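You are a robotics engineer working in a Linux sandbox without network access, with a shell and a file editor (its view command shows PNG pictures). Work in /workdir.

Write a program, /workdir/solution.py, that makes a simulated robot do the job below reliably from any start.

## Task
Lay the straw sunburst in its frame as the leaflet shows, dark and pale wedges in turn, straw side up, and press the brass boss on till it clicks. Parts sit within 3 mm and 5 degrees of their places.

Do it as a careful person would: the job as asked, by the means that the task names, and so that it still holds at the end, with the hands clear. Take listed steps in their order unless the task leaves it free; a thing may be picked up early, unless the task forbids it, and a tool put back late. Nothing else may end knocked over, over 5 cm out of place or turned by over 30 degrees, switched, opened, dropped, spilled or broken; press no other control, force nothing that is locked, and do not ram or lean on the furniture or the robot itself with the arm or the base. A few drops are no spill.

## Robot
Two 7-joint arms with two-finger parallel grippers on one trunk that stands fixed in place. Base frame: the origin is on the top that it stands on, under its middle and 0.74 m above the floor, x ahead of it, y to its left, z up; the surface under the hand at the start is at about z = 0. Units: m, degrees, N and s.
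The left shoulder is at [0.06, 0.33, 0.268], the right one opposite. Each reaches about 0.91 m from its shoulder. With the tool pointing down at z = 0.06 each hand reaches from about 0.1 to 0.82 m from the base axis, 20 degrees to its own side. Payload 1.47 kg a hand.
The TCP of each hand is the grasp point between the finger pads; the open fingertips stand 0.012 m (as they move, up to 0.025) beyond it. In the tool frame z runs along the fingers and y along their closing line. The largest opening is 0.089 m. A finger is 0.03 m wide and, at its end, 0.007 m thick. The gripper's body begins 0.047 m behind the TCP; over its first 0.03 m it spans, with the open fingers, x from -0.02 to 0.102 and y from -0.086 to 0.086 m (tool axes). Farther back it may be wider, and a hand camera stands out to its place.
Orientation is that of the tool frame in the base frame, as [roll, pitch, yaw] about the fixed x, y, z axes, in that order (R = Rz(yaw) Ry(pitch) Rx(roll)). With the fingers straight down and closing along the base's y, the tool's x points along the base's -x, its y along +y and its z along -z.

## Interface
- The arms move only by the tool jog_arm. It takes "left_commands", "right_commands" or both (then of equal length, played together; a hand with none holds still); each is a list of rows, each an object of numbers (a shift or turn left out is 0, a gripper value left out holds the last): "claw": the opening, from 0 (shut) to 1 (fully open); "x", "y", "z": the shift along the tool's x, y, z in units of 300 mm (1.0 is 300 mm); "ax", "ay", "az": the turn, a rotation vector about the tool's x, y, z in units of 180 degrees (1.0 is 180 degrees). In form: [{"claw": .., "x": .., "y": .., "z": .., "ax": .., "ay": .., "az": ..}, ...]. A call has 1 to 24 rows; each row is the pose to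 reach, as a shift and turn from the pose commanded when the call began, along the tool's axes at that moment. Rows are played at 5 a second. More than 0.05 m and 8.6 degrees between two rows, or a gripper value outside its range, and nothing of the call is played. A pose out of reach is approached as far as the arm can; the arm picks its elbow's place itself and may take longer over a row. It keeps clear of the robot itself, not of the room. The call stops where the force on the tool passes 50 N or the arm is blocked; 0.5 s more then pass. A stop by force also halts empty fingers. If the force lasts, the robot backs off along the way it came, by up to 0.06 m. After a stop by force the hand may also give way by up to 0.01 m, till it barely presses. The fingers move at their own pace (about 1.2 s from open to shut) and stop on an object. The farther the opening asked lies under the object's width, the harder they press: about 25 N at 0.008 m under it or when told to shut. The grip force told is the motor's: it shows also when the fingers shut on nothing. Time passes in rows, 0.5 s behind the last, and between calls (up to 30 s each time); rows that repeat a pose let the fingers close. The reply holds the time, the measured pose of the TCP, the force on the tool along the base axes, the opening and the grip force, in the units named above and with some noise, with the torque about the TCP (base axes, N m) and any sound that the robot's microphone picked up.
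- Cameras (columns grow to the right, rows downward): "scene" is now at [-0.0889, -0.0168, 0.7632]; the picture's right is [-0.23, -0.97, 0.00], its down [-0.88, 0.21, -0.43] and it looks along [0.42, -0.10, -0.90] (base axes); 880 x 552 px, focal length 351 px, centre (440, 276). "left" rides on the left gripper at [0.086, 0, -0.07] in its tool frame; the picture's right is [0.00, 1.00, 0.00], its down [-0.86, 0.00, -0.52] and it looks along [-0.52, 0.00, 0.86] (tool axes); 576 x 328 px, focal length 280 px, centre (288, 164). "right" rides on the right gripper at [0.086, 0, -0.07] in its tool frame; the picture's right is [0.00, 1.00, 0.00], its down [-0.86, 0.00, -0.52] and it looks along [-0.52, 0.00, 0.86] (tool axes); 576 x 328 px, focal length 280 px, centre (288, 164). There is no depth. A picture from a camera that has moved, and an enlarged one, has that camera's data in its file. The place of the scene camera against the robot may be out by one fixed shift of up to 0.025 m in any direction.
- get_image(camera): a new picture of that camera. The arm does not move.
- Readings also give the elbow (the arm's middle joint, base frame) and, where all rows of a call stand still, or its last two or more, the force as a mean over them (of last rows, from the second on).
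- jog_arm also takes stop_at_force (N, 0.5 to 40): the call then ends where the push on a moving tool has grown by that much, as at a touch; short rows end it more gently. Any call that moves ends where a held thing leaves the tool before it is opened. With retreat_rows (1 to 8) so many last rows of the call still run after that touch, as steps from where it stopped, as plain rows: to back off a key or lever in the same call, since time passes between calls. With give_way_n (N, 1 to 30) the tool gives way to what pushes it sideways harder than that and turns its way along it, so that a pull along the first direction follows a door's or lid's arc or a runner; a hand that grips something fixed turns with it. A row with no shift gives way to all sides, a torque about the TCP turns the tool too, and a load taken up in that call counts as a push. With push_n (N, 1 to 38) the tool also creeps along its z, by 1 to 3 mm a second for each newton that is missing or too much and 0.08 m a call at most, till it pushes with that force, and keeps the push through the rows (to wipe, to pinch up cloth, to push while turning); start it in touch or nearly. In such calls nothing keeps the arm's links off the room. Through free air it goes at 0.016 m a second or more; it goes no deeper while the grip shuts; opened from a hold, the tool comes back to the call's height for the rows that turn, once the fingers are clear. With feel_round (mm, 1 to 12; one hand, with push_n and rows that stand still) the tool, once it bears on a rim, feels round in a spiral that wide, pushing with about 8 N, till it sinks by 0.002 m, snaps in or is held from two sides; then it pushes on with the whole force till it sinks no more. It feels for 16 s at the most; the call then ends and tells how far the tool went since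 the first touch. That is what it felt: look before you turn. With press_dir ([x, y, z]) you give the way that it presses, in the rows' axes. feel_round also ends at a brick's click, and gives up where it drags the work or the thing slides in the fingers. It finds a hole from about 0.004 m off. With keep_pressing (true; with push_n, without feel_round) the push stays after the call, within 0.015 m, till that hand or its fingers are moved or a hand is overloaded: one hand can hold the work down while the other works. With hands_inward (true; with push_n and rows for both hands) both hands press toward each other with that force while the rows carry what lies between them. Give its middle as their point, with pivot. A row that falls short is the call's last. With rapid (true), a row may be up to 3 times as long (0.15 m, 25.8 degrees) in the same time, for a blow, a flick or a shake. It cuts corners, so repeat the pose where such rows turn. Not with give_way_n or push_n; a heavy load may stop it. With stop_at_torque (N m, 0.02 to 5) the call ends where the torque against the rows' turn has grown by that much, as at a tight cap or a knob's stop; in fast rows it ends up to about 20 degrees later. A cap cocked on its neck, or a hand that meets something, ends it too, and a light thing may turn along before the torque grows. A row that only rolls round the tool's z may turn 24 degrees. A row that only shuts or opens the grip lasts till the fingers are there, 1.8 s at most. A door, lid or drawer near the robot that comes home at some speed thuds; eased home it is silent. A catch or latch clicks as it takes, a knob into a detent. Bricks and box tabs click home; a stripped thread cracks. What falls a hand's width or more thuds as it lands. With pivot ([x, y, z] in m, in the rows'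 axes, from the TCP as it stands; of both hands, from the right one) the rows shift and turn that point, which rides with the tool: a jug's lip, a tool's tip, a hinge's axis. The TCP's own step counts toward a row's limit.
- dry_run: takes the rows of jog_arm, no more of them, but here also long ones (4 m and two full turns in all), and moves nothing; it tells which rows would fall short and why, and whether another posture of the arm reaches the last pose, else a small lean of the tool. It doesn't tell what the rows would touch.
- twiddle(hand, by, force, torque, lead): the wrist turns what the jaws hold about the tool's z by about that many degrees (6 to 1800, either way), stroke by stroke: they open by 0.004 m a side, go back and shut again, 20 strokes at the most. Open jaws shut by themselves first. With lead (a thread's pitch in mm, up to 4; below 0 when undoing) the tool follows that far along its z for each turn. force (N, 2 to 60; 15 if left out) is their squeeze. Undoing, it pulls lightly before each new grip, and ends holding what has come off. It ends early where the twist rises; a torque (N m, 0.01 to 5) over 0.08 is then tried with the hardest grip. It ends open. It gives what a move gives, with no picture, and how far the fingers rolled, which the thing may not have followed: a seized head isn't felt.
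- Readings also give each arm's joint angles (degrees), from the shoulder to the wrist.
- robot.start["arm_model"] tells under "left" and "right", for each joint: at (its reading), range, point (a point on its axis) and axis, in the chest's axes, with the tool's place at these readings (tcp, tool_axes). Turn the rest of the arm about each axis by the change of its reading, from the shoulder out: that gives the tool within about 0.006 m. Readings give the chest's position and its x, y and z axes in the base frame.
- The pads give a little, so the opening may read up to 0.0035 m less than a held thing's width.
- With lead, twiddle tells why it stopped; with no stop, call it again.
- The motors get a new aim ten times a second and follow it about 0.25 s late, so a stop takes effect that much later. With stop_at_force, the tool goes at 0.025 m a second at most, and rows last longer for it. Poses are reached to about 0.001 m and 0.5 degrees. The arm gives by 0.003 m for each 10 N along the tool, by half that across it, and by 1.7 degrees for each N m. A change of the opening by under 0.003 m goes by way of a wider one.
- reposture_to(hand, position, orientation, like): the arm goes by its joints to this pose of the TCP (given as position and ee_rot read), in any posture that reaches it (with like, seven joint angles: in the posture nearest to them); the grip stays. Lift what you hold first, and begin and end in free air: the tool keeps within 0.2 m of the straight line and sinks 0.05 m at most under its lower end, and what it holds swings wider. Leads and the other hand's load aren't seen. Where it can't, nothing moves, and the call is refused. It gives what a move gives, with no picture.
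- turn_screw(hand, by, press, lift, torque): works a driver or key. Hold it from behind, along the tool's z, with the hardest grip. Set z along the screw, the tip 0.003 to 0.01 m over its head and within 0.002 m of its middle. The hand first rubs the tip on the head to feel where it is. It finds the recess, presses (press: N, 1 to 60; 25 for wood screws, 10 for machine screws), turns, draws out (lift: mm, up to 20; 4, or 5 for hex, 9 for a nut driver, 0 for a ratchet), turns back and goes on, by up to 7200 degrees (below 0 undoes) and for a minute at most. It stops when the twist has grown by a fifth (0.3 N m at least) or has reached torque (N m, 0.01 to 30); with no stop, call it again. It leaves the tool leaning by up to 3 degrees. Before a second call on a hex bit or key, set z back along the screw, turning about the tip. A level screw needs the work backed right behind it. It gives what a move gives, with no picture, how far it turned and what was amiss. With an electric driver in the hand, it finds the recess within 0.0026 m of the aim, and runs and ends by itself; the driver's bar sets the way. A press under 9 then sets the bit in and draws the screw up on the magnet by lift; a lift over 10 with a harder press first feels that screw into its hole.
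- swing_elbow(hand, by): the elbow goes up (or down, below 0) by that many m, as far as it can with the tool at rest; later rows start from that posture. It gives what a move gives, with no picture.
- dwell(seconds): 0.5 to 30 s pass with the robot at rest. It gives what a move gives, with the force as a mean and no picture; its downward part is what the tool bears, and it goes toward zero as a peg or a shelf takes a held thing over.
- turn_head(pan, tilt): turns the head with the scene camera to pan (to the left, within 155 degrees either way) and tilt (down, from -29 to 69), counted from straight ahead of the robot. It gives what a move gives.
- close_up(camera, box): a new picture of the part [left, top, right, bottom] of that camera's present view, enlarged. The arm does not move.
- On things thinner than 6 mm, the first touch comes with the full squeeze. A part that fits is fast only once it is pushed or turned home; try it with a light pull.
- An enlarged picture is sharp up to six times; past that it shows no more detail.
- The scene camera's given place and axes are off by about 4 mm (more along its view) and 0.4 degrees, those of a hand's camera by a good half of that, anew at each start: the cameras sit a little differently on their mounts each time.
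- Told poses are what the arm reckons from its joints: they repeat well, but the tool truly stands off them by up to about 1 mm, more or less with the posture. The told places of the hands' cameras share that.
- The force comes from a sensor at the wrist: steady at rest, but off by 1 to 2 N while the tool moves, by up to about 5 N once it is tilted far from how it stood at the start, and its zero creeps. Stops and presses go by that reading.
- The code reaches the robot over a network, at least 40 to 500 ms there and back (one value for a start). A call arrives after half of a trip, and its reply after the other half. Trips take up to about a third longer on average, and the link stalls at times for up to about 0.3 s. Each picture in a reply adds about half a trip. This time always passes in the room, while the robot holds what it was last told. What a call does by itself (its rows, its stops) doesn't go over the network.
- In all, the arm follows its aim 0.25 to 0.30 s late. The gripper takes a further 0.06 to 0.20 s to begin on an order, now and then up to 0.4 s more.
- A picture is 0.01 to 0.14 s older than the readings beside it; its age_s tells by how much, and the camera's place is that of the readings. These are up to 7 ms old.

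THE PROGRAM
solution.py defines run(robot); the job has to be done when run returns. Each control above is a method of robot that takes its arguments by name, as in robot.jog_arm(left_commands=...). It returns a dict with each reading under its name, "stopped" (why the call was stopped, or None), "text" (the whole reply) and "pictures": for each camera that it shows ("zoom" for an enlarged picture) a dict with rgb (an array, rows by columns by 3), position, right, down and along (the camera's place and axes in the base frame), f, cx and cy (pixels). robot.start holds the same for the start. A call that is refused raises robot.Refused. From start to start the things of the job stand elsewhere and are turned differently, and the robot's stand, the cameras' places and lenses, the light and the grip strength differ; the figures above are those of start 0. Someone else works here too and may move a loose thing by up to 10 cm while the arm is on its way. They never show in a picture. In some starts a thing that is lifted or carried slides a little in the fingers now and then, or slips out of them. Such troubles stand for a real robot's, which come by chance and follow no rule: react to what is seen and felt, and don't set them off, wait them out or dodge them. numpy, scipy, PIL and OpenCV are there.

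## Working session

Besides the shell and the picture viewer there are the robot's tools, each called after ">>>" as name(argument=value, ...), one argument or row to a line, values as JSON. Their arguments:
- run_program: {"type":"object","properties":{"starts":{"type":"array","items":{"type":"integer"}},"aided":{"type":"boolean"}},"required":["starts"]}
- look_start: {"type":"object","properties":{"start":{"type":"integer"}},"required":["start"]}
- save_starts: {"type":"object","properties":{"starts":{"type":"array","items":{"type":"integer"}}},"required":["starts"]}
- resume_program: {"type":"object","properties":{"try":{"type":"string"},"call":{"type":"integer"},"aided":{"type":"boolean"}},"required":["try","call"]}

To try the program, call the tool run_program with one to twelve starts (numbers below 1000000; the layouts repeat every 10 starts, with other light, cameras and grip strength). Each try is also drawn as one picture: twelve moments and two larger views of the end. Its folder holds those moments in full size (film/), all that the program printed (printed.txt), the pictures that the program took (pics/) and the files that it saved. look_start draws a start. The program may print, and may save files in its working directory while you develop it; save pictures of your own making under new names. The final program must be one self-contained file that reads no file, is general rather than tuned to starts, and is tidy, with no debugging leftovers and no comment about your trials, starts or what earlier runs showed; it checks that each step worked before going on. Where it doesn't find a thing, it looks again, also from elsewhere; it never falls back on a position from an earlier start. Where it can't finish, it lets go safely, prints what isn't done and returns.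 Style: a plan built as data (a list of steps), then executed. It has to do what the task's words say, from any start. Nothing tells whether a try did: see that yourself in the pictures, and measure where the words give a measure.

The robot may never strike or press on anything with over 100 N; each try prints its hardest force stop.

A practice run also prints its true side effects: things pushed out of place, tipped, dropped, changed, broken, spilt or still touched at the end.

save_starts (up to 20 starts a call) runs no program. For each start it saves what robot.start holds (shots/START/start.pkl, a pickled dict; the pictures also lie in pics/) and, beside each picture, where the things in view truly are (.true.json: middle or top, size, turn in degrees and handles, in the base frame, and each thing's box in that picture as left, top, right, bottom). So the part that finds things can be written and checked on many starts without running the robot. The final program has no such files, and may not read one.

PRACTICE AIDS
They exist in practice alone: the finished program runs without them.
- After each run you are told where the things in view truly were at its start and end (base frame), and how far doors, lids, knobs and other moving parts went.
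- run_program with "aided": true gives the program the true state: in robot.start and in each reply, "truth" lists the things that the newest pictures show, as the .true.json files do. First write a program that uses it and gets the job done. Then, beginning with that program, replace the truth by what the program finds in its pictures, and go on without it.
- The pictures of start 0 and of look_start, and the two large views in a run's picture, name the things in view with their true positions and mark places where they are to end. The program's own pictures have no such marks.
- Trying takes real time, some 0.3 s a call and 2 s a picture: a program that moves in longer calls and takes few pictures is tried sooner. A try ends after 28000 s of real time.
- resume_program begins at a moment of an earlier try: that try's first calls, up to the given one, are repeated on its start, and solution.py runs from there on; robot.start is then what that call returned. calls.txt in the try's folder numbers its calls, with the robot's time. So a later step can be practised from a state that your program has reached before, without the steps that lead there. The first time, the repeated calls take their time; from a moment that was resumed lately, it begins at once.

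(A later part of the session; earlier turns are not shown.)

```bash
cd /workdir; ls; ls runs; wc -l src/*.py; cat src/a_head.py src/b_geom.py
```

```text
ba_frame.py
ba_wedge.py
dev.py
exp1.py
exp2.py
exp3.py
exp4.py
exphelp.py
kin0.py
lib0.py
pics
runs
shots
solution.py
src
start0
t1.py
t2.py
tmp
tools.py
002_start1
003_start0
004_start0
005_start0
006_start0
007_start0
008_start0
009_start0
   15 src/a_head.py
  204 src/b_geom.py
  203 src/c_vision.py
  105 src/d_find.py
  103 src/e_arm.py
  630 total
"""Lay the straw sunburst in its frame and press the brass boss on.

The job is a list of steps (PLAN, at the end of this file) in the leaflet's order. Each part is
found in the pictures, measured again in the fingers against its cell, set down by touch and
checked afterwards. Lengths are in metres and angles in degrees unless a name says otherwise.
"""
from dataclasses import dataclass, field

import cv2
import numpy as np
from scipy.ndimage import map_coordinates
from scipy.optimize import least_squares
from scipy.spatial import ConvexHull
from scipy.spatial.transform import Rotation


# ---------------------------------------------------------------------------------------------
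# Poses (4 x 4 matrices)
# ---------------------------------------------------------------------------------------------

def pose(x=0.0, y=0.0, z=0.0, yaw=0.0):
    """A level pose."""
    c, s = np.cos(np.radians(yaw)), np.sin(np.radians(yaw))
    return np.array([[c, -s, 0, x], [s, c, 0, y], [0, 0, 1, z], [0, 0, 0, 1.0]])


def motion(step):
    """The pose made of a shift step[:3] and a rotation vector step[3:]."""
    result = np.eye(4)
    result[:3, :3] = Rotation.from_rotvec(step[3:], degrees=True).as_matrix()
    result[:3, 3] = step[:3]
    return result


def step_between(a, b):
    """The shift and rotation vector, along a's axes, that lead from pose a to pose b."""
    delta = inverse(a) @ b
    return np.r_[delta[:3, 3], Rotation.from_matrix(delta[:3, :3]).as_rotvec(degrees=True)]


def inverse(place):
    return np.linalg.inv(place)


def carried(place, points):
    """Points given in a pose's axes, in the outer axes."""
    return np.asarray(points) @ place[:3, :3].T + place[:3, 3]


def yaw_of(place):
    return np.degrees(np.arctan2(place[1, 0], place[0, 0]))


def tilt_of(place):
    return np.degrees(np.arccos(min(1.0, abs(place[2, 2]))))


def apart(a, b):
    """The level distance between two poses."""
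    return np.linalg.norm(a[:2, 3] - b[:2, 3])


def wrapped(angle):
    return (angle + 180.0) % 360.0 - 180.0


def unit(vectors):
    vectors = np.asarray(vectors, float)
    return vectors / np.maximum(np.linalg.norm(vectors, axis=-1, keepdims=True), 1e-12)


# ---------------------------------------------------------------------------------------------
# The kit: convex solids with the rough colours of their faces
# ---------------------------------------------------------------------------------------------

UNKNOWN = (np.nan,) * 3
TABLE_COLOUR = (100, 76, 56)


class Solid:
    """A convex body: its corners, face planes, face colours and sharp edges."""

    def __init__(self, corners, top=UNKNOWN, side=UNKNOWN, sharp=20.0):
        self.corners = np.asarray(corners, float)
        hull = ConvexHull(self.corners)
        _, first = np.unique(np.round(hull.equations, 5) + 0.0, axis=0, return_index=True)
        self.planes = hull.equations[first]
        self.colours = np.where(self.planes[:, 2:3] > 0.5, top, side).astype(float)
        edges = {}
        for face, neighbours in enumerate(hull.neighbors):
            for k, other in enumerate(neighbours):
                normals = hull.equations[[face, other], :3]
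                if normals[0] @ normals[1] < np.cos(np.radians(sharp)):
                    edges[tuple(sorted(np.delete(hull.simplices[face], k)))] = True
        self.edges = self.corners[np.array(list(edges))]

    def entry(self, eye, rays):
        """Where rays from an eye (in the solid's axes) enter it: distance and face colour."""
        slopes = rays @ self.planes[:, :3].T
        slopes[np.abs(slopes) < 1e-9] = 1e-9
        reach = -(self.planes[:, :3] @ eye + self.planes[:, 3]) / slopes
        front = np.where(slopes < 0, reach, -np.inf)
        enter, leave = front.max(1), np.where(slopes > 0, reach, np.inf).min(1)
        return np.where((enter < leave) & (enter > 0), enter, np.inf), self.colours[front.argmax(1)]


def prism(outline, low, high, *colours):
    return Solid([(x, y, z) for z in (low, high) for x, y in outline], *colours)


def rectangle(x0, x1, y0, y1):
    return np.array([(x0, y0), (x1, y0), (x1, y1), (x0, y1)])


def circle(radius, count=24):
    angles = np.arange(count) * 2 * np.pi / count
    return radius * np.c_[np.cos(angles), np.sin(angles)]


# The frame's axes: origin on the table under the hub, x across the frame and away from the robot.
HALF_X, HALF_Y, RIM_WIDTH = 0.085, 0.130, 0.012
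FLOOR, RIB_TOP, RIM_TOP, HUB_TOP, PIN_TOP = 0.009, 0.0128, 0.018, 0.028, 0.036
HUB_RADIUS = 0.0213
BOSS_RADIUS, BOSS_WALL, BOSS_HEIGHT = 0.027, 0.010, 0.017

# The ribs part the long sides into five and the short sides into three. Cell k lies between ribs
# k and k + 1, counted to the left from the middle of the far side; even cells take pale wedges.
RIB_ENDS = np.array([(HALF_X, HALF_Y * k / 5) for k in (-1, 1, 3, 5)]
                    + [(HALF_X / 3, HALF_Y), (-HALF_X / 3, HALF_Y)]
                    + [(-HALF_X, HALF_Y * k / 5) for k in (5, 3)])
RIB_ENDS = np.vstack([RIB_ENDS, -RIB_ENDS])


def frame_solids():
    wood, wall, brass = (118, 70, 42), (62, 35, 18), (125, 90, 15)
    out_x, out_y = HALF_X + RIM_WIDTH, HALF_Y + RIM_WIDTH
    solids = [prism(rectangle(-HALF_X, HALF_X, -HALF_Y, HALF_Y), 0, FLOOR, (225, 190, 150), wall),
              prism(circle(HUB_RADIUS), FLOOR, HUB_TOP, wood, wall),
              prism(circle(0.004, 8), HUB_TOP, PIN_TOP)]
    for s in (1, -1):
        solids += [prism(s * rectangle(HALF_X, out_x, -out_y, out_y), 0, RIM_TOP, wood, wall),
                   prism(s * rectangle(-HALF_X, HALF_X, HALF_Y, out_y), 0, RIM_TOP, wood, wall)]
        solids += [prism(s * rectangle(0.090, 0.122, y - 0.014, y + 0.014), 0, 0.023)
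                   for y in (-0.088, 0.088)]
    section = [(-0.001, FLOOR), (0.001, FLOOR), (-0.001, FLOOR + 0.002), (0.001, FLOOR + 0.002),
               (0.0, FLOOR + 0.0035)]
    for end in RIB_ENDS:
        along = unit(end)
        across = np.array([-along[1], along[0]])
        solids.append(Solid([(*(point + across * y), z) for point in (along * HUB_RADIUS, end)
                             for y, z in section], brass, brass))
    return solids


class Shape:
    """The wedge of one cell. Its origin is under its centre of mass, x toward its wide end."""

    RIB_GAP, RIM_GAP, TIP_RADIUS = 0.0015, 0.0006, 0.0225

    def __init__(self, cell):
        first, second = RIB_ENDS[cell], RIB_ENDS[(cell + 1) % 16]
        right, left, rim = unit(first), unit(second), unit(second - first)
        middle = unit(right + left)
        outward = np.array([rim[1], -rim[0]])
        lines = [((right[1], -right[0]), -self.RIB_GAP), (outward, outward @ first - self.RIM_GAP),
                 ((-left[1], left[0]), -self.RIB_GAP), (-middle, -self.TIP_RADIUS)]
        corners = np.array([np.linalg.solve([lines[k - 1][0], lines[k][0]],
                                            [lines[k - 1][1], lines[k][1]]) for k in range(4)])
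        moments = cv2.moments(corners.astype(np.float32) * 1000)
        centre = np.array([moments["m10"], moments["m01"]]) / moments["m00"] / 1000
        self.seat = pose(*centre, FLOOR, np.degrees(np.arctan2(middle[1], middle[0])))
        self.outline = carried(inverse(self.seat), np.c_[corners, np.zeros(4)])[:, :2]
        self.pale = cell % 2 == 0
        self.height = 0.018 if self.pale else 0.010
        colours = ((125, 195, 190), (35, 95, 95)) if self.pale else ((12, 72, 86), (6, 45, 54))
        self.solid = prism(self.outline, 0, self.height, *colours)
        self.name = f"{'pale' if self.pale else 'dark'} wedge {cell}"

    def sides_at(self, x):
        """The y of the right and of the left side at some x."""
        return [np.interp(x, *self.outline[list(ends)].T) for ends in ((0, 1), (3, 2))]


class Boss:
    """The brass boss: a short cylinder under a low dome."""

    outline, height, pale, name = circle(BOSS_RADIUS), BOSS_WALL, None, "brass boss"
    solid = Solid([(x, y, z) for radius, z in ((BOSS_RADIUS, 0), (BOSS_RADIUS, BOSS_WALL), (0.020, 0.0135),
                                               (0.008, BOSS_HEIGHT)) for x, y in circle(radius, 36)],
                  (170, 125, 10), (150, 105, 5))


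BOSS = Boss()
FRAME_SOLIDS = frame_solids()
SHAPES = [Shape(cell) for cell in range(8)]


def shape_for(cell):
    """Opposite cells take wedges of the same shape."""
    return SHAPES[cell % 8]


def seat_of(cell):
    """The pose, in the frame's axes, of the wedge that lies in a cell."""
    return pose(yaw=180.0 * (cell // 8)) @ shape_for(cell).seat


def tip_length(opening):
    """How far the fingertips stand beyond the TCP: the fingers swing on parallel links."""
    return np.sqrt(0.055 ** 2 - (0.0355 - (0.089 - opening) / 2) ** 2) - 0.030


def finger_solids(opening):
    """Both fingers with a little margin, in the tool's axes."""
    tip, inner = tip_length(opening), opening / 2 - 0.001
    levels = [(tip + 0.001, 0.0165, 0.010), (tip - 0.020, 0.0175, 0.017), (tip - 0.065, 0.020, 0.032)]
    return [Solid([(x, s * y, z) for z, half, thick in levels for x in (-half, half)
                   for y in (inner, inner + thick)]) for s in (1, -1)]
```

```bash
cd /workdir; cat src/c_vision.py src/d_find.py
```

```text
# ---------------------------------------------------------------------------------------------
# Pictures, and fitting solids to the edges in them
# ---------------------------------------------------------------------------------------------

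class Picture:
    """A picture with its camera. `fingers` are the (solid, pose) pairs that ride in front of it."""

    def __init__(self, data, mount=np.eye(4), tool=None, opening=None):
        self.rgb = np.asarray(data["rgb"])[:, :, :3].astype(np.float32)
        self.smooth = cv2.GaussianBlur(self.rgb, (0, 0), 0.7)
        self.focal, self.centre = float(data["f"]), np.array([data["cx"], data["cy"]], float)
        self.size = np.array(self.rgb.shape[1::-1])
        self.told = np.eye(4)
        axes = np.array([data["right"], data["down"], data["along"]], float).T
        self.told[:3, :3] = Rotation.from_matrix(axes).as_matrix()
        self.told[:3, 3] = data["position"]
        self.camera = self.told @ mount
        self.tool = tool
        self.fingers = [] if tool is None else [(solid, tool) for solid in finger_solids(opening)]

    @property
    def eye(self):
        return self.camera[:3, 3]

    def project(self, points, camera=None):
        camera = self.camera if camera is None else camera
        local = (np.asarray(points) - camera[:3, 3]) @ camera[:3, :3]
        return self.centre + self.focal * local[..., :2] / np.maximum(local[..., 2:], 1e-3)

    def rays(self, pixels):
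        flat = (np.asarray(pixels, float) - self.centre) / self.focal
        return unit(np.concatenate([flat, np.ones_like(flat[..., :1])], -1) @ self.camera[:3, :3].T)

    def on_level(self, pixels, z):
        """The points at height z that some pixels show."""
        rays = self.rays(pixels)
        return self.eye + rays * (z - self.eye[2]) / np.minimum(rays[..., 2:], -1e-3)

    def inside(self, pixels, margin=0.0):
        return np.all((pixels >= margin) & (pixels <= self.size - margin), axis=-1)

    def colours_at(self, pixels):
        where = [pixels[..., 1] - 0.5, pixels[..., 0] - 0.5]
        return np.stack([map_coordinates(self.smooth[:, :, c], where, order=1, mode="nearest")
                         for c in range(3)], -1)

    def expected(self, scene, pixels):
        """The distance and rough colour of what a scene, the fingers and the table show at pixels."""
        rays = self.rays(pixels)
        depth = -self.eye[2] / np.minimum(rays[:, 2], -1e-6)
        colour = np.tile(np.array(TABLE_COLOUR, float), (len(rays), 1))
        for solid, place in scene + self.fingers:
            box = self.project(carried(place, solid.corners))
            near = np.flatnonzero(np.all((pixels >= box.min(0) - 1) & (pixels <= box.max(0) + 1), 1))
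            if len(near):
                distance, faces = solid.entry(carried(inverse(place), self.eye), rays[near] @ place[:3, :3])
                closer = distance < depth[near]
                depth[near[closer]], colour[near[closer]] = distance[closer], faces[closer]
        return depth, colour

    def silhouette(self, solid, place):
        """The outline, in pixels, of a solid at a pose."""
        return cv2.convexHull(self.project(carried(place, solid.corners)).astype(np.float32))[:, 0]

    def cover(self, scene, grow=0):
        """A mask of the pixels that a scene's solids cover."""
        mask = np.zeros(self.rgb.shape[:2], np.uint8)
        for solid, place in scene:
            fill(mask, self.silhouette(solid, place))
        return grown(mask, grow)


def fill(mask, outline):
    cv2.fillConvexPoly(mask, np.round(np.clip(outline - 0.5, -8000, 8000) * 16).astype(np.int32), 1, shift=4)
    return mask


def grown(mask, pixels):
    kernel = cv2.getStructuringElement(cv2.MORPH_ELLIPSE, (2 * pixels + 1,) * 2)
    return cv2.dilate(mask.astype(np.uint8), kernel) > 0


@dataclass
class Matches:
    """Points on a model's edges, and where one picture shows those edges."""
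    picture: Picture
    points: np.ndarray
    normals: np.ndarray
    pixels: np.ndarray
    sought: int

    def errors(self, shift=np.eye(4), camera=None):
        shown = self.picture.project(carried(shift, self.points), camera)
        return ((shown - self.pixels) * self.normals).sum(1)


def match_edges(picture, model, rest, reach):
    """Look, within `reach` pixels, for each edge of a model that should show a clear contrast."""
    points, normals = [np.zeros((0, 3))], [np.zeros((0, 2))]
    for solid, place in model:
        edges = carried(place, solid.edges)
        for (a, b), (pa, pb) in zip(edges, picture.project(edges)):
            length = np.linalg.norm(pb - pa)
            if 3.0 < length < 5000.0:
                count = int(np.ceil(length / 5.0))
                points.append(a + np.outer((np.arange(count) + 0.5) / count, b - a))
                normals.append(np.tile([pb[1] - pa[1], pa[0] - pb[0]] / length, (count, 1)))
    points, normals = np.vstack(points), np.vstack(normals)
    pixels = picture.project(points)
    keep = picture.inside(pixels, 4.0)
    points, normals, pixels = points[keep], normals[keep], pixels[keep]

    offsets = (-0.3, 0.3, -1.6, 1.6, -4.0, 4.0)
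    depth, colour = picture.expected(model + rest, np.vstack([pixels + normals * o for o in offsets]))
    depth, colour = depth.reshape(6, -1), colour.reshape(6, -1, 3)
    contrast = colour[3] - colour[2]
    keep = ((np.abs(depth[:2] - np.linalg.norm(points - picture.eye, axis=1)).min(0) < 0.0015)
            & np.isfinite(colour).all((0, 2)) & (np.linalg.norm(contrast, axis=1) > 70)
            & (np.linalg.norm(colour[:2] - colour[2:4], axis=2).max(0) < 65))
    points, normals, pixels, contrast = points[keep], normals[keep], pixels[keep], contrast[keep]

    steps = np.arange(-reach - 0.5, reach + 0.51, 0.5)
    line = pixels[:, None] + normals[:, None] * steps[:, None]
    along = normals[:, None, ::-1] * (1.5, -1.5)
    profile = sum(picture.colours_at(line + along * k) for k in (-1, 0, 1)) / 3
    slope = (profile[:, 2:] - profile[:, :-2])
    rise = np.einsum("ijk,ik->ij", slope, unit(contrast))
    rise *= np.clip(rise / np.maximum(np.linalg.norm(slope, axis=2), 1e-6), 0, 1)
    peak = (rise[:, 1:-1] >= rise[:, :-2]) & (rise[:, 1:-1] > rise[:, 2:])
    merit = peak * rise[:, 1:-1] * (1 - 0.6 * (steps[2:-2] / reach) ** 2)
    best, row = merit.argmax(1) + 1, np.arange(len(points))
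    before, top, after = (rise[row, best + k] for k in (-1, 0, 1))
    offset = steps[best + 1] + 0.25 * (before - after) / np.minimum(before - 2 * top + after, -1e-6)
    found = merit.max(1) > 0.045 * np.linalg.norm(contrast, axis=1)
    return Matches(picture, points[found], normals[found],
                   (pixels + normals * offset[:, None])[found], len(points))


@dataclass
class Fit:
    """A fitted pose; `support` is the share of the sought edge points that lie within a pixel."""
    place: np.ndarray
    support: float
    count: int


LEVEL = (0.02, 0.02, 1e-6, 1e-3, 1e-3, 20.0)


def tempered(errors, scale):
    """Errors, with those far beyond `scale` counting for little."""
    return np.sign(errors) * scale * np.sqrt(np.log1p((errors / scale) ** 2))


def fit_pose(pictures, body, guess, rest=(), spread=LEVEL, reaches=(8, 5, 3, 2)):
    """Move a body, a list of (solid, pose in the body's axes), till its edges lie on the pictures'.

    `spread` says how far the guess may be off along and about each of its axes.
    """
    spread, step = np.array(spread), np.zeros(6)
    for reach in reaches:
        place = guess @ motion(step * spread)
        model = [(solid, place @ local) for solid, local in body]
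        matches = [match_edges(picture, model, list(rest), reach) for picture in pictures]
        back, scale = inverse(place), max(0.4, reach / 5)

        def errors(values):
            shift = guess @ motion(values * spread) @ back
            return np.concatenate([m.errors(shift) for m in matches])

        step = least_squares(lambda v: np.r_[tempered(errors(v), scale), v], step, max_nfev=15).x
    count = int((np.abs(errors(step)) < 1.0).sum())
    return Fit(guess @ motion(step * spread), count / max(1, sum(m.sought for m in matches)), count)


def whole(solids):
    """A body whose solids all share its axes."""
    return [(solid, np.eye(4)) for solid in solids]


def calibrate(pictures, body, frame, mount):
    """The frame's pose and the hand camera's true place on its mount, from views all round."""
    spread = np.array(LEVEL + (0.003,) * 3 + (0.3,) * 3)
    values = np.zeros(12)
    for reach in (7, 4, 3, 2):
        step = values * spread
        place = frame @ motion(step[:6])
        for picture in pictures:
            picture.camera = picture.told @ mount @ motion(step[6:])
        model = [(solid, place @ local) for solid, local in body]
        matches = [match_edges(picture, model, [], reach) for picture in pictures]

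        def errors(trial):
            shift = frame @ motion(trial[:6] * spread[:6]) @ inverse(place)
            offset = mount @ motion(trial[6:] * spread[6:])
            return np.concatenate([m.errors(shift, m.picture.told @ offset) for m in matches])

        values = least_squares(lambda v: np.r_[tempered(errors(v), 0.7) / 10, v], values, max_nfev=15).x
    step, count = values * spread, int((np.abs(errors(values)) < 1.0).sum())
    fit = Fit(frame @ motion(step[:6]), count / max(1, sum(m.sought for m in matches)), count)
    return fit, mount @ motion(step[6:])


# ---------------------------------------------------------------------------------------------
# Finding the parts, the frame and the leaflet
# ---------------------------------------------------------------------------------------------

def straw_mask(picture):
    r, g, b = picture.smooth.transpose(2, 0, 1)
    return (g - r > 0.14 * g + 4) & (b - r > 0.10 * b + 4) & (b < 1.55 * g)


def brass_mask(picture):
    r, g, b = picture.smooth.transpose(2, 0, 1)
    yellow = (g - b > 0.62 * g + 4) & (g > 0.60 * r) & (g < 1.1 * r)
    return grown(~grown(~yellow, 2), 2)


def wood_mask(picture):
    r, g, b = picture.smooth.transpose(2, 0, 1)
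    return (r > 1.12 * b + 2) & (r > 1.05 * g)


def glare_mask(picture):
    r, g, b = picture.smooth.transpose(2, 0, 1)
    return (np.minimum(r, b) > 150) & (r < 1.12 * b)


@dataclass(eq=False)
class Sighting:
    """A loose part. `misfit` is the mean distance of its outline from the one seen, in metres."""
    shape: object
    place: np.ndarray
    misfit: float


class OutlineMatcher:
    """Lays outlines of level parts over a colour mask."""

    CAP, HIDDEN = 0.004, 0.002

    def __init__(self, picture, mask, hidden):
        self.picture, self.hidden = picture, hidden
        border = grown(mask, 1) & ~mask & ~hidden
        distance = cv2.distanceTransform((~border).astype(np.uint8), cv2.DIST_L2, cv2.DIST_MASK_PRECISE)
        self.distance = np.where(mask, 0.5 - distance, 0.5 + distance)

    def misfits(self, shape, level, trials):
        """The misfit of a shape at each trial (x, y, yaw)."""
        corners = shape.outline[:, 0] + 1j * shape.outline[:, 1]
        sides = np.roll(corners, -1) - corners
        counts = np.ceil(np.abs(sides) / 0.008).astype(int)
        points = np.concatenate([c + s * (np.arange(n) + 0.5) / n for c, s, n in zip(corners, sides, counts)])
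        turn = np.exp(1j * np.radians(trials[:, 2:]))
        points = points * turn + trials[:, :1] + 1j * trials[:, 1:2]
        outward = -1j * np.repeat(sides, counts) * turn
        facing = (outward.conj() * (complex(*self.picture.eye[:2]) - points)).real > 0
        points = np.stack([points.real, points.imag, level + ~facing * shape.height], -1)
        pixels = self.picture.project(points)
        where = [pixels[..., 1] - 0.5, pixels[..., 0] - 0.5]
        size = np.linalg.norm(points[:, :1] - self.picture.eye, axis=-1) / self.picture.focal
        off = np.minimum(np.abs(map_coordinates(self.distance, where, order=1)) * size, self.CAP)
        unseen = map_coordinates(self.hidden, where, order=0, cval=True)
        return np.where(unseen, self.HIDDEN, off).mean(1)

    def best(self, shape, level, spots):
        """The best fit of a shape with its middle at or near one of some spots."""
        yaws = [0.0] if shape is BOSS else np.arange(0.0, 360.0, 8.0)
        trials = np.array([(x, y, yaw) for x, y in spots for yaw in yaws])
        trials = trials[np.argsort(self.misfits(shape, level, trials))[:6]]
        moves = np.array(np.meshgrid(*[(0, -1, 1)] * 3)).reshape(3, -1).T * (0.003, 0.003, 3.0)
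        for size in (1.0, 1.0, 1.0, 0.5, 0.5, 0.25, 0.25):
            around = trials[:, None] + moves * size
            misfit = self.misfits(shape, level, around.reshape(-1, 3)).reshape(len(trials), -1)
            trials = around[np.arange(len(trials)), misfit.argmin(1)]
        x, y, yaw = trials[misfit.min(1).argmin()]
        return Sighting(shape, pose(x, y, level, yaw), misfit.min())


def find_parts(picture, shapes, ignore=(), levels=(0.0,), near=None, within=0.1):
    """The parts of some shapes (wedges, or the boss) in a picture, but for what `ignore` covers."""
    mask = brass_mask(picture) if shapes[0] is BOSS else straw_mask(picture)
    covered = picture.cover(list(ignore) + picture.fingers, 2)
    mask &= ~covered
    matcher = OutlineMatcher(picture, mask, covered | (grown(glare_mask(picture), 2) & ~mask))
    found, left = [], mask.copy()
    count, labels = cv2.connectedComponents(mask.astype(np.uint8))
    for label in range(1, count):
        for _ in range(3):
            pixels = np.argwhere((labels == label) & left)[:, ::-1] + 0.5
            points = picture.on_level(pixels, levels[0] + 0.007)
            area = (np.linalg.norm(points - picture.eye, axis=1) ** 2).sum() / picture.focal ** 2
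            if near is not None:
                points = points[np.linalg.norm(points[:, :2] - near[:2, 3], axis=1) < within]
            if not 0.0004 < area < 0.014 or len(points) < 12:
                break
            spots = np.vstack([np.unique(np.round(points[:, :2] / 0.008), axis=0) * 0.008, points[:, :2].mean(0)])
            spots = spots[np.argsort(np.linalg.norm(spots - spots[-1], axis=1))[:25 if area < 0.005 else 200]]
            best = min((matcher.best(shape, level, spots) for shape in shapes for level in levels),
                       key=lambda sighting: sighting.misfit)
            inside = picture.cover([(best.shape.solid, best.place)]) & ~matcher.hidden
            if (inside & left).sum() < 0.6 * inside.sum() or not inside.any():
                break
            left &= ~grown(inside, 2)
            found.append(best)
    return found
```

```bash
cd /workdir; cat src/e_arm.py dev.py exphelp.py exp1.py
```

```text
# ---------------------------------------------------------------------------------------------
# The arms
# ---------------------------------------------------------------------------------------------

FULL_OPENING = 0.089
DOWN = np.diag([1.0, -1.0, -1.0, 1.0])


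def hand_at(x, y, z, heading):
    """A tool pose with the fingers down and the camera standing out toward `heading`."""
    return pose(x, y, z, heading) @ DOWN


def raised(place, by):
    return pose(z=by) @ place


def at_height(place, z):
    return raised(place, z - place[2, 3])


class Chain:
    """An arm's kinematics."""

    def __init__(self, start, side):
        model = start["arm_model"][side]
        chest = np.eye(4)
        chest[:3, :3], chest[:3, 3] = np.array(start["chest axes"]).T, start["chest position"]
        self.zero, self.limits = np.array(model["at"]), np.array(model["range"])
        self.points, self.axes = carried(chest, model["point"]), unit(model["axis"] @ chest[:3, :3].T)
        self.tool = np.eye(4)
        self.tool[:3, :3] = Rotation.from_matrix(np.array(model["tool_axes"]).T).as_matrix()
        self.tool[:3, 3] = model["tcp"]
        self.tool = chest @ self.tool

    def forward(self, joints):
        """The tool's pose, and each joint's point and axis."""
        turns = Rotation.from_rotvec(self.axes * (joints - self.zero)[:, None], degrees=True).as_matrix()
        link, points, axes = np.eye(4), [], []
        for point, axis, turn in zip(self.points, self.axes, turns):
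            points.append(carried(link, point))
            axes.append(link[:3, :3] @ axis)
            link[:3, 3] += link[:3, :3] @ (point - turn @ point)
            link[:3, :3] = link[:3, :3] @ turn
        return link @ self.tool, np.array(points), np.array(axes)

    def solve(self, target, joints, rounds=40):
        """The posture near `joints` that reaches a tool pose, or None."""
        joints = np.array(joints, float)
        for _ in range(rounds):
            tool, points, axes = self.forward(joints)
            turn = Rotation.from_matrix(target[:3, :3] @ tool[:3, :3].T).as_rotvec()
            error = np.r_[target[:3, 3] - tool[:3, 3], 0.3 * turn]
            if np.linalg.norm(error) < 3e-4:
                return joints
            jacobian = np.vstack([np.cross(axes, tool[:3, 3] - points).T, 0.3 * axes.T])
            change = np.degrees(jacobian.T @ np.linalg.solve(jacobian @ jacobian.T + 1e-5 * np.eye(6), error))
            joints = np.clip(joints + change * min(1.0, 20.0 / np.abs(change).max()), *self.limits.T)
        return None


class Arm:
    """One arm with its gripper and camera."""

    def __init__(self, robot, side):
        self.robot, self.side = robot, side
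        self.chain = Chain(robot.start, side)
        self.reading = robot.start
        self.mount = np.eye(4)

    def read(self, name):
        return np.array(self.reading[f"{self.side}_{name}"], float)

    @property
    def tool(self):
        place = np.eye(4)
        place[:3, :3] = Rotation.from_euler("xyz", self.read("ee_rot"), degrees=True).as_matrix()
        place[:3, 3] = self.read("position")
        return place

    @property
    def opening(self):
        return float(self.read("opening"))

    def rows(self, poses, opening=None):
        rows = []
        for target in poses:
            step = step_between(self.tool, target) / ([0.3] * 3 + [180.0] * 3)
            rows.append(dict(zip(("x", "y", "z", "ax", "ay", "az"), step.tolist())))
            if opening is not None:
                rows[-1]["claw"] = float(np.clip(opening / FULL_OPENING, 0.0, 1.0))
        return {f"{self.side}_commands": rows}

    def play(self, poses, opening=None, **options):
        """Run through up to 24 poses; returns why the call was stopped, or None."""
        self.reading = self.robot.jog_arm(**self.rows(poses, opening), **options)
        return self.reading["stopped"]

    def look(self):
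        data = self.robot.get_image(camera=self.side)["pictures"][self.side]
        return Picture(data, self.mount, self.tool, self.opening)

import glob,json,pickle,time,sys
src=''.join(open(f).read() for f in sorted(glob.glob('/workdir/src/*.py')))
exec(compile(src,'solution','exec'))
np.set_printoptions(precision=2,suppress=True,linewidth=170)
CAM_IN_TOOL=np.eye(4); CAM_IN_TOOL[:3,:3]=Rotation.from_matrix(np.array([[0,1,0],[-.855,0,-.5186],[-.5186,0,.855]]).T).as_matrix(); CAM_IN_TOOL[:3,3]=[.0854,0,-.07]
def raw(path):
    c=json.load(open(path[:-4]+'.json')); c['rgb']=cv2.imread(path)[:,:,::-1].copy(); return c
def pic(path,mount=np.eye(4),opening=0.0887):
    c=raw(path); p=Picture(c,mount)
    if 'scene' in path or opening is None: return p
    return Picture(c,mount,p.told@inverse(CAM_IN_TOOL),opening)
def draw(p,scene=(),matches=(),k=2,img=None):
    im=cv2.resize(p.rgb[:,:,::-1].astype(np.uint8),None,fx=k,fy=k,interpolation=cv2.INTER_CUBIC) if img is None else img
    for s,T in list(scene):
        for a,b in p.project(carried(T,s.edges)):
            cv2.line(im,tuple(np.round((a*k-.5)*16).astype(int).tolist()),tuple(np.round((b*k-.5)*16).astype(int).tolist()),(255,0,255),1,cv2.LINE_AA,4)
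    for m in matches:
        for q,e in zip(m.pixels,m.errors()):
            cv2.circle(im,tuple((q*k).astype(int).tolist()),1,(0,255,0) if abs(e)<1 else (0,0,255),-1)
    return im
def sheet(ims,n,path='/workdir/tmp/a.png'):
    ims=list(ims)
    while len(ims)%n: ims.append(ims[0]*0)
    cv2.imwrite(path,np.vstack([np.hstack(ims[i:i+n]) for i in range(0,len(ims),n)]))
def mm(step): return np.r_[step[:3]*1e3,step[3:]]

np.set_printoptions(precision=2,suppress=True,linewidth=170)
def mm(step): return np.r_[step[:3]*1e3,step[3:]]
def go(A,T,opening=None,step=.04,turn=None,**kw):
    T0=A.tool; dy=wrapped(yaw_of(T)-yaw_of(T0)) if turn is None else turn
    n=int(max(1,np.ceil(np.linalg.norm(T[:3,3]-T0[:3,3])/step),np.ceil(abs(dy)/8)))
    P=[hand_at(*(T0[:3,3]+(T[:3,3]-T0[:3,3])*k/n),yaw_of(T0)+dy*k/n) for k in range(1,n+1)]
    P+=[P[-1]]
    while P:
        s=A.play(P[:20],opening,**kw); P=P[20:]
        if s: print('STOP',s[:100]); return s
def repost(A,T):
    az=np.degrees(np.arctan2(T[1,3]+.33,T[0,3]-.06))
    q=A.chain.solve(T,[az,10,0,140,0,30,wrapped(az-yaw_of(T))]); t=A.reading['clock']
    A.reading=A.robot.reposture_to(hand=A.side,position=T[:3,3].tolist(),orientation=Rotation.from_matrix(T[:3,:3]).as_euler('xyz',degrees=True).tolist(),like=q.tolist())
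    print('reposture',q,A.read('joint angles'),round(A.reading['clock']-t,1),A.reading['stopped'])
def psi(T): return wrapped(yaw_of(T)-np.degrees(np.arctan2(T[1,3]+.33,T[0,3]-.06)))
def az(T): return np.degrees(np.arctan2(T[1,3]+.33,T[0,3]-.06))
class Spy:
    STD=('clock','left_','right_','chest','head pan','right joints','left joints','taken')
    def __init__(s,r): s.r=r; s.start=r.start; s.Refused=r.Refused
    def __getattr__(s,n):
        f=getattr(s.r,n)
        def g(**k):
            o=f(**k)
            if n not in ('dry_run','close_up','get_image'):
                for l in o['text'].split('\n'):
                    if not l.startswith(s.STD) and 'changed by as much' not in l: print('  >>',n,o.get('clock'),l[:200])
            return o
        return g
def repo(C,T,q):
    try:
        C.reading=C.robot.reposture_to(hand=C.side,position=T[:3,3].tolist(),orientation=Rotation.from_matrix(T[:3,:3]).as_euler('xyz',degrees=True).tolist(),like=np.array(q).tolist())
        print('repo',np.round(q),C.read('joint angles'),C.reading['clock']); return True
    except C.robot.Refused as e: print('refused',e); return False

np.set_printoptions(precision=2,suppress=True,linewidth=170)
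def mm(step): return np.r_[step[:3]*1e3,step[3:]]
def go(A,T,opening=None,step=.04,turn=None,**kw):
    T0=A.tool; dy=wrapped(yaw_of(T)-yaw_of(T0)) if turn is None else turn
    n=int(max(1,np.ceil(np.linalg.norm(T[:3,3]-T0[:3,3])/step),np.ceil(abs(dy)/8)))
    P=[hand_at(*(T0[:3,3]+(T[:3,3]-T0[:3,3])*k/n),yaw_of(T0)+dy*k/n) for k in range(1,n+1)]
    P+=[P[-1]]
    while P:
        s=A.play(P[:20],opening,**kw); P=P[20:]
        if s: print('STOP',s[:100]); return s
def repost(A,T):
    az=np.degrees(np.arctan2(T[1,3]+.33,T[0,3]-.06))
    q=A.chain.solve(T,[az,10,0,140,0,30,wrapped(az-yaw_of(T))]); t=A.reading['clock']
    A.reading=A.robot.reposture_to(hand=A.side,position=T[:3,3].tolist(),orientation=Rotation.from_matrix(T[:3,:3]).as_euler('xyz',degrees=True).tolist(),like=q.tolist())
    print('reposture',q,A.read('joint angles'),round(A.reading['clock']-t,1),A.reading['stopped'])
def psi(T): return wrapped(yaw_of(T)-np.degrees(np.arctan2(T[1,3]+.33,T[0,3]-.06)))
def az(T): return np.degrees(np.arctan2(T[1,3]+.33,T[0,3]-.06))
def run(robot):
    R=Arm(robot,'right'); L=Arm(robot,'left')
    go(L,hand_at(.3,.6,.33,180))
    ps=[]
    for x,y,z,h in ((.27,-.14,.15,180),(.30,-.09,.10,100),(.33,-.18,.10,10),(.30,-.19,.10,-80)):
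        go(R,hand_at(x,y,z,h)); ps.append(R.look())
    fit,R.mount=calibrate(ps,whole(FRAME_SOLIDS),pose(.302,-.14),np.eye(4)); F=fit.place
    print('frame',mm(step_between(pose(.3,-.14),F)),mm(step_between(np.eye(4),R.mount)),fit.support)
    body=whole(FRAME_SOLIDS)
    for cell,xy,yaw,c in ((7,(.418,.166),-96,0.004),(5,(.428,-.459),-161,0.0),(6,(.41,.067),180,0.),(12,(.391,.274),178,0.),(8,(.11,-.625),175,0.)):
        sh=shape_for(cell); print('=====',sh.name)
        go(R,at_height(R.tool,.15))
        repost(R,hand_at(*xy,.15,yaw))
        go(R,hand_at(*xy,.08,yaw),FULL_OPENING)
        p=R.look(); S=min(find_parts(p,SHAPES,[(s,F@T) for s,T in body]),key=lambda s:apart(s.place,pose(*xy)))
        w=fit_pose([p],whole([sh.solid]),S.place); print(S.shape.name,S.misfit,w.support,w.count,mm(step_between(S.place,w.place)))
        y0,y1=sh.sides_at(c); width=y1-y0; depth=.0055 if not sh.pale else .007
        G=hand_at(c-.015,(y0+y1)/2,sh.height-depth+tip_length(width),0)
        T=w.place@G
        go(R,raised(T,.02),width+.012); go(R,T,step=.01)
        print('at grasp',mm(step_between(T,R.tool)),R.opening)
        R.play([R.tool]*3,0.0)
        print('width',width,R.opening,R.read('grip_force'),R.read('contact_force'),R.read('wrist_torque'))
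        H=inverse(G)
        def inhand(tag,rest=()):
            p=R.look(); f=fit_pose([p],whole([sh.solid]),R.tool@H,rest,spread=(.003,.002,.001,1.5,3,4))
            print(tag,mm(step_between(R.tool@inverse(G),f.place)),round(f.support,2),f.count,R.opening); return p,inverse(R.tool)@f.place
        p,H=inhand('gripped')
        go(R,raised(R.tool,.04),step=.02); p,H=inhand('lifted')
        R.reading=robot.dwell(seconds=10); p,H=inhand('waited')
        T=raised(F@seat_of(cell),.033)@inverse(G)
        go(R,at_height(R.tool,T[2,3]))
        go(R,T,turn=psi(T)-psi(R.tool)+az(T)-az(R.tool))
        p,H=inhand('carried',[(s,F@T) for s,T in body])
        for hover in (.021,.012):
            f=fit_pose([p],body,F,[(sh.solid,R.tool@H)],spread=(.002,.002,.001,.05,.05,.5),reaches=(4,3,2))
            print('frame',mm(step_between(F,f.place)),round(f.support,2),f.count)
            goal=f.place@seat_of(cell)@pose(x=-.0003); W=R.tool@H
            print('off',mm(step_between(goal,W)))
            T=pose(*goal[:2,3],goal[2,3]+hover,yaw_of(goal))@inverse(pose(*W[:3,3],yaw_of(W)))@R.tool
            go(R,T,step=.01); print('reach err',mm(step_between(T,R.tool)))
            p,H=inhand('hover',[(s,F@T) for s,T in body])
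        f=fit_pose([p],body,F,[(sh.solid,R.tool@H)],spread=(.002,.002,.001,.05,.05,.5),reaches=(4,3,2))
        goal=f.place@seat_of(cell)@pose(x=-.0003); W=R.tool@H
        print('off',mm(step_between(goal,W)))
        T=pose(*goal[:2,3],goal[2,3],yaw_of(goal))@inverse(pose(*W[:3,3],yaw_of(W)))@R.tool
        s=R.play([raised(T,z) for z in np.linspace(.012,-.002,15)],stop_at_force=3.)
        print('down',s and s[:40],mm(step_between(T,R.tool)),R.read('contact_force'),R.read('wrist_torque'))
        R.play([R.tool]*2,width+.005); print('open',R.opening,R.read('contact_force'))
        go(R,raised(R.tool,.02),step=.01); go(R,raised(R.tool,.02),FULL_OPENING)
        p=R.look()
        f=fit_pose([p],body,F,[(sh.solid,F@seat_of(cell))],spread=(.002,.002,.001,.05,.05,.5),reaches=(4,3,2))
        w=fit_pose([p],whole([sh.solid]),f.place@seat_of(cell),[(s,f.place@T) for s,T in body],spread=(.003,.003,.003,5,5,3))
        print('seated',mm(step_between(f.place@seat_of(cell),w.place)),round(w.support,2),w.count)
        body.append((sh.solid,seat_of(cell)))
```

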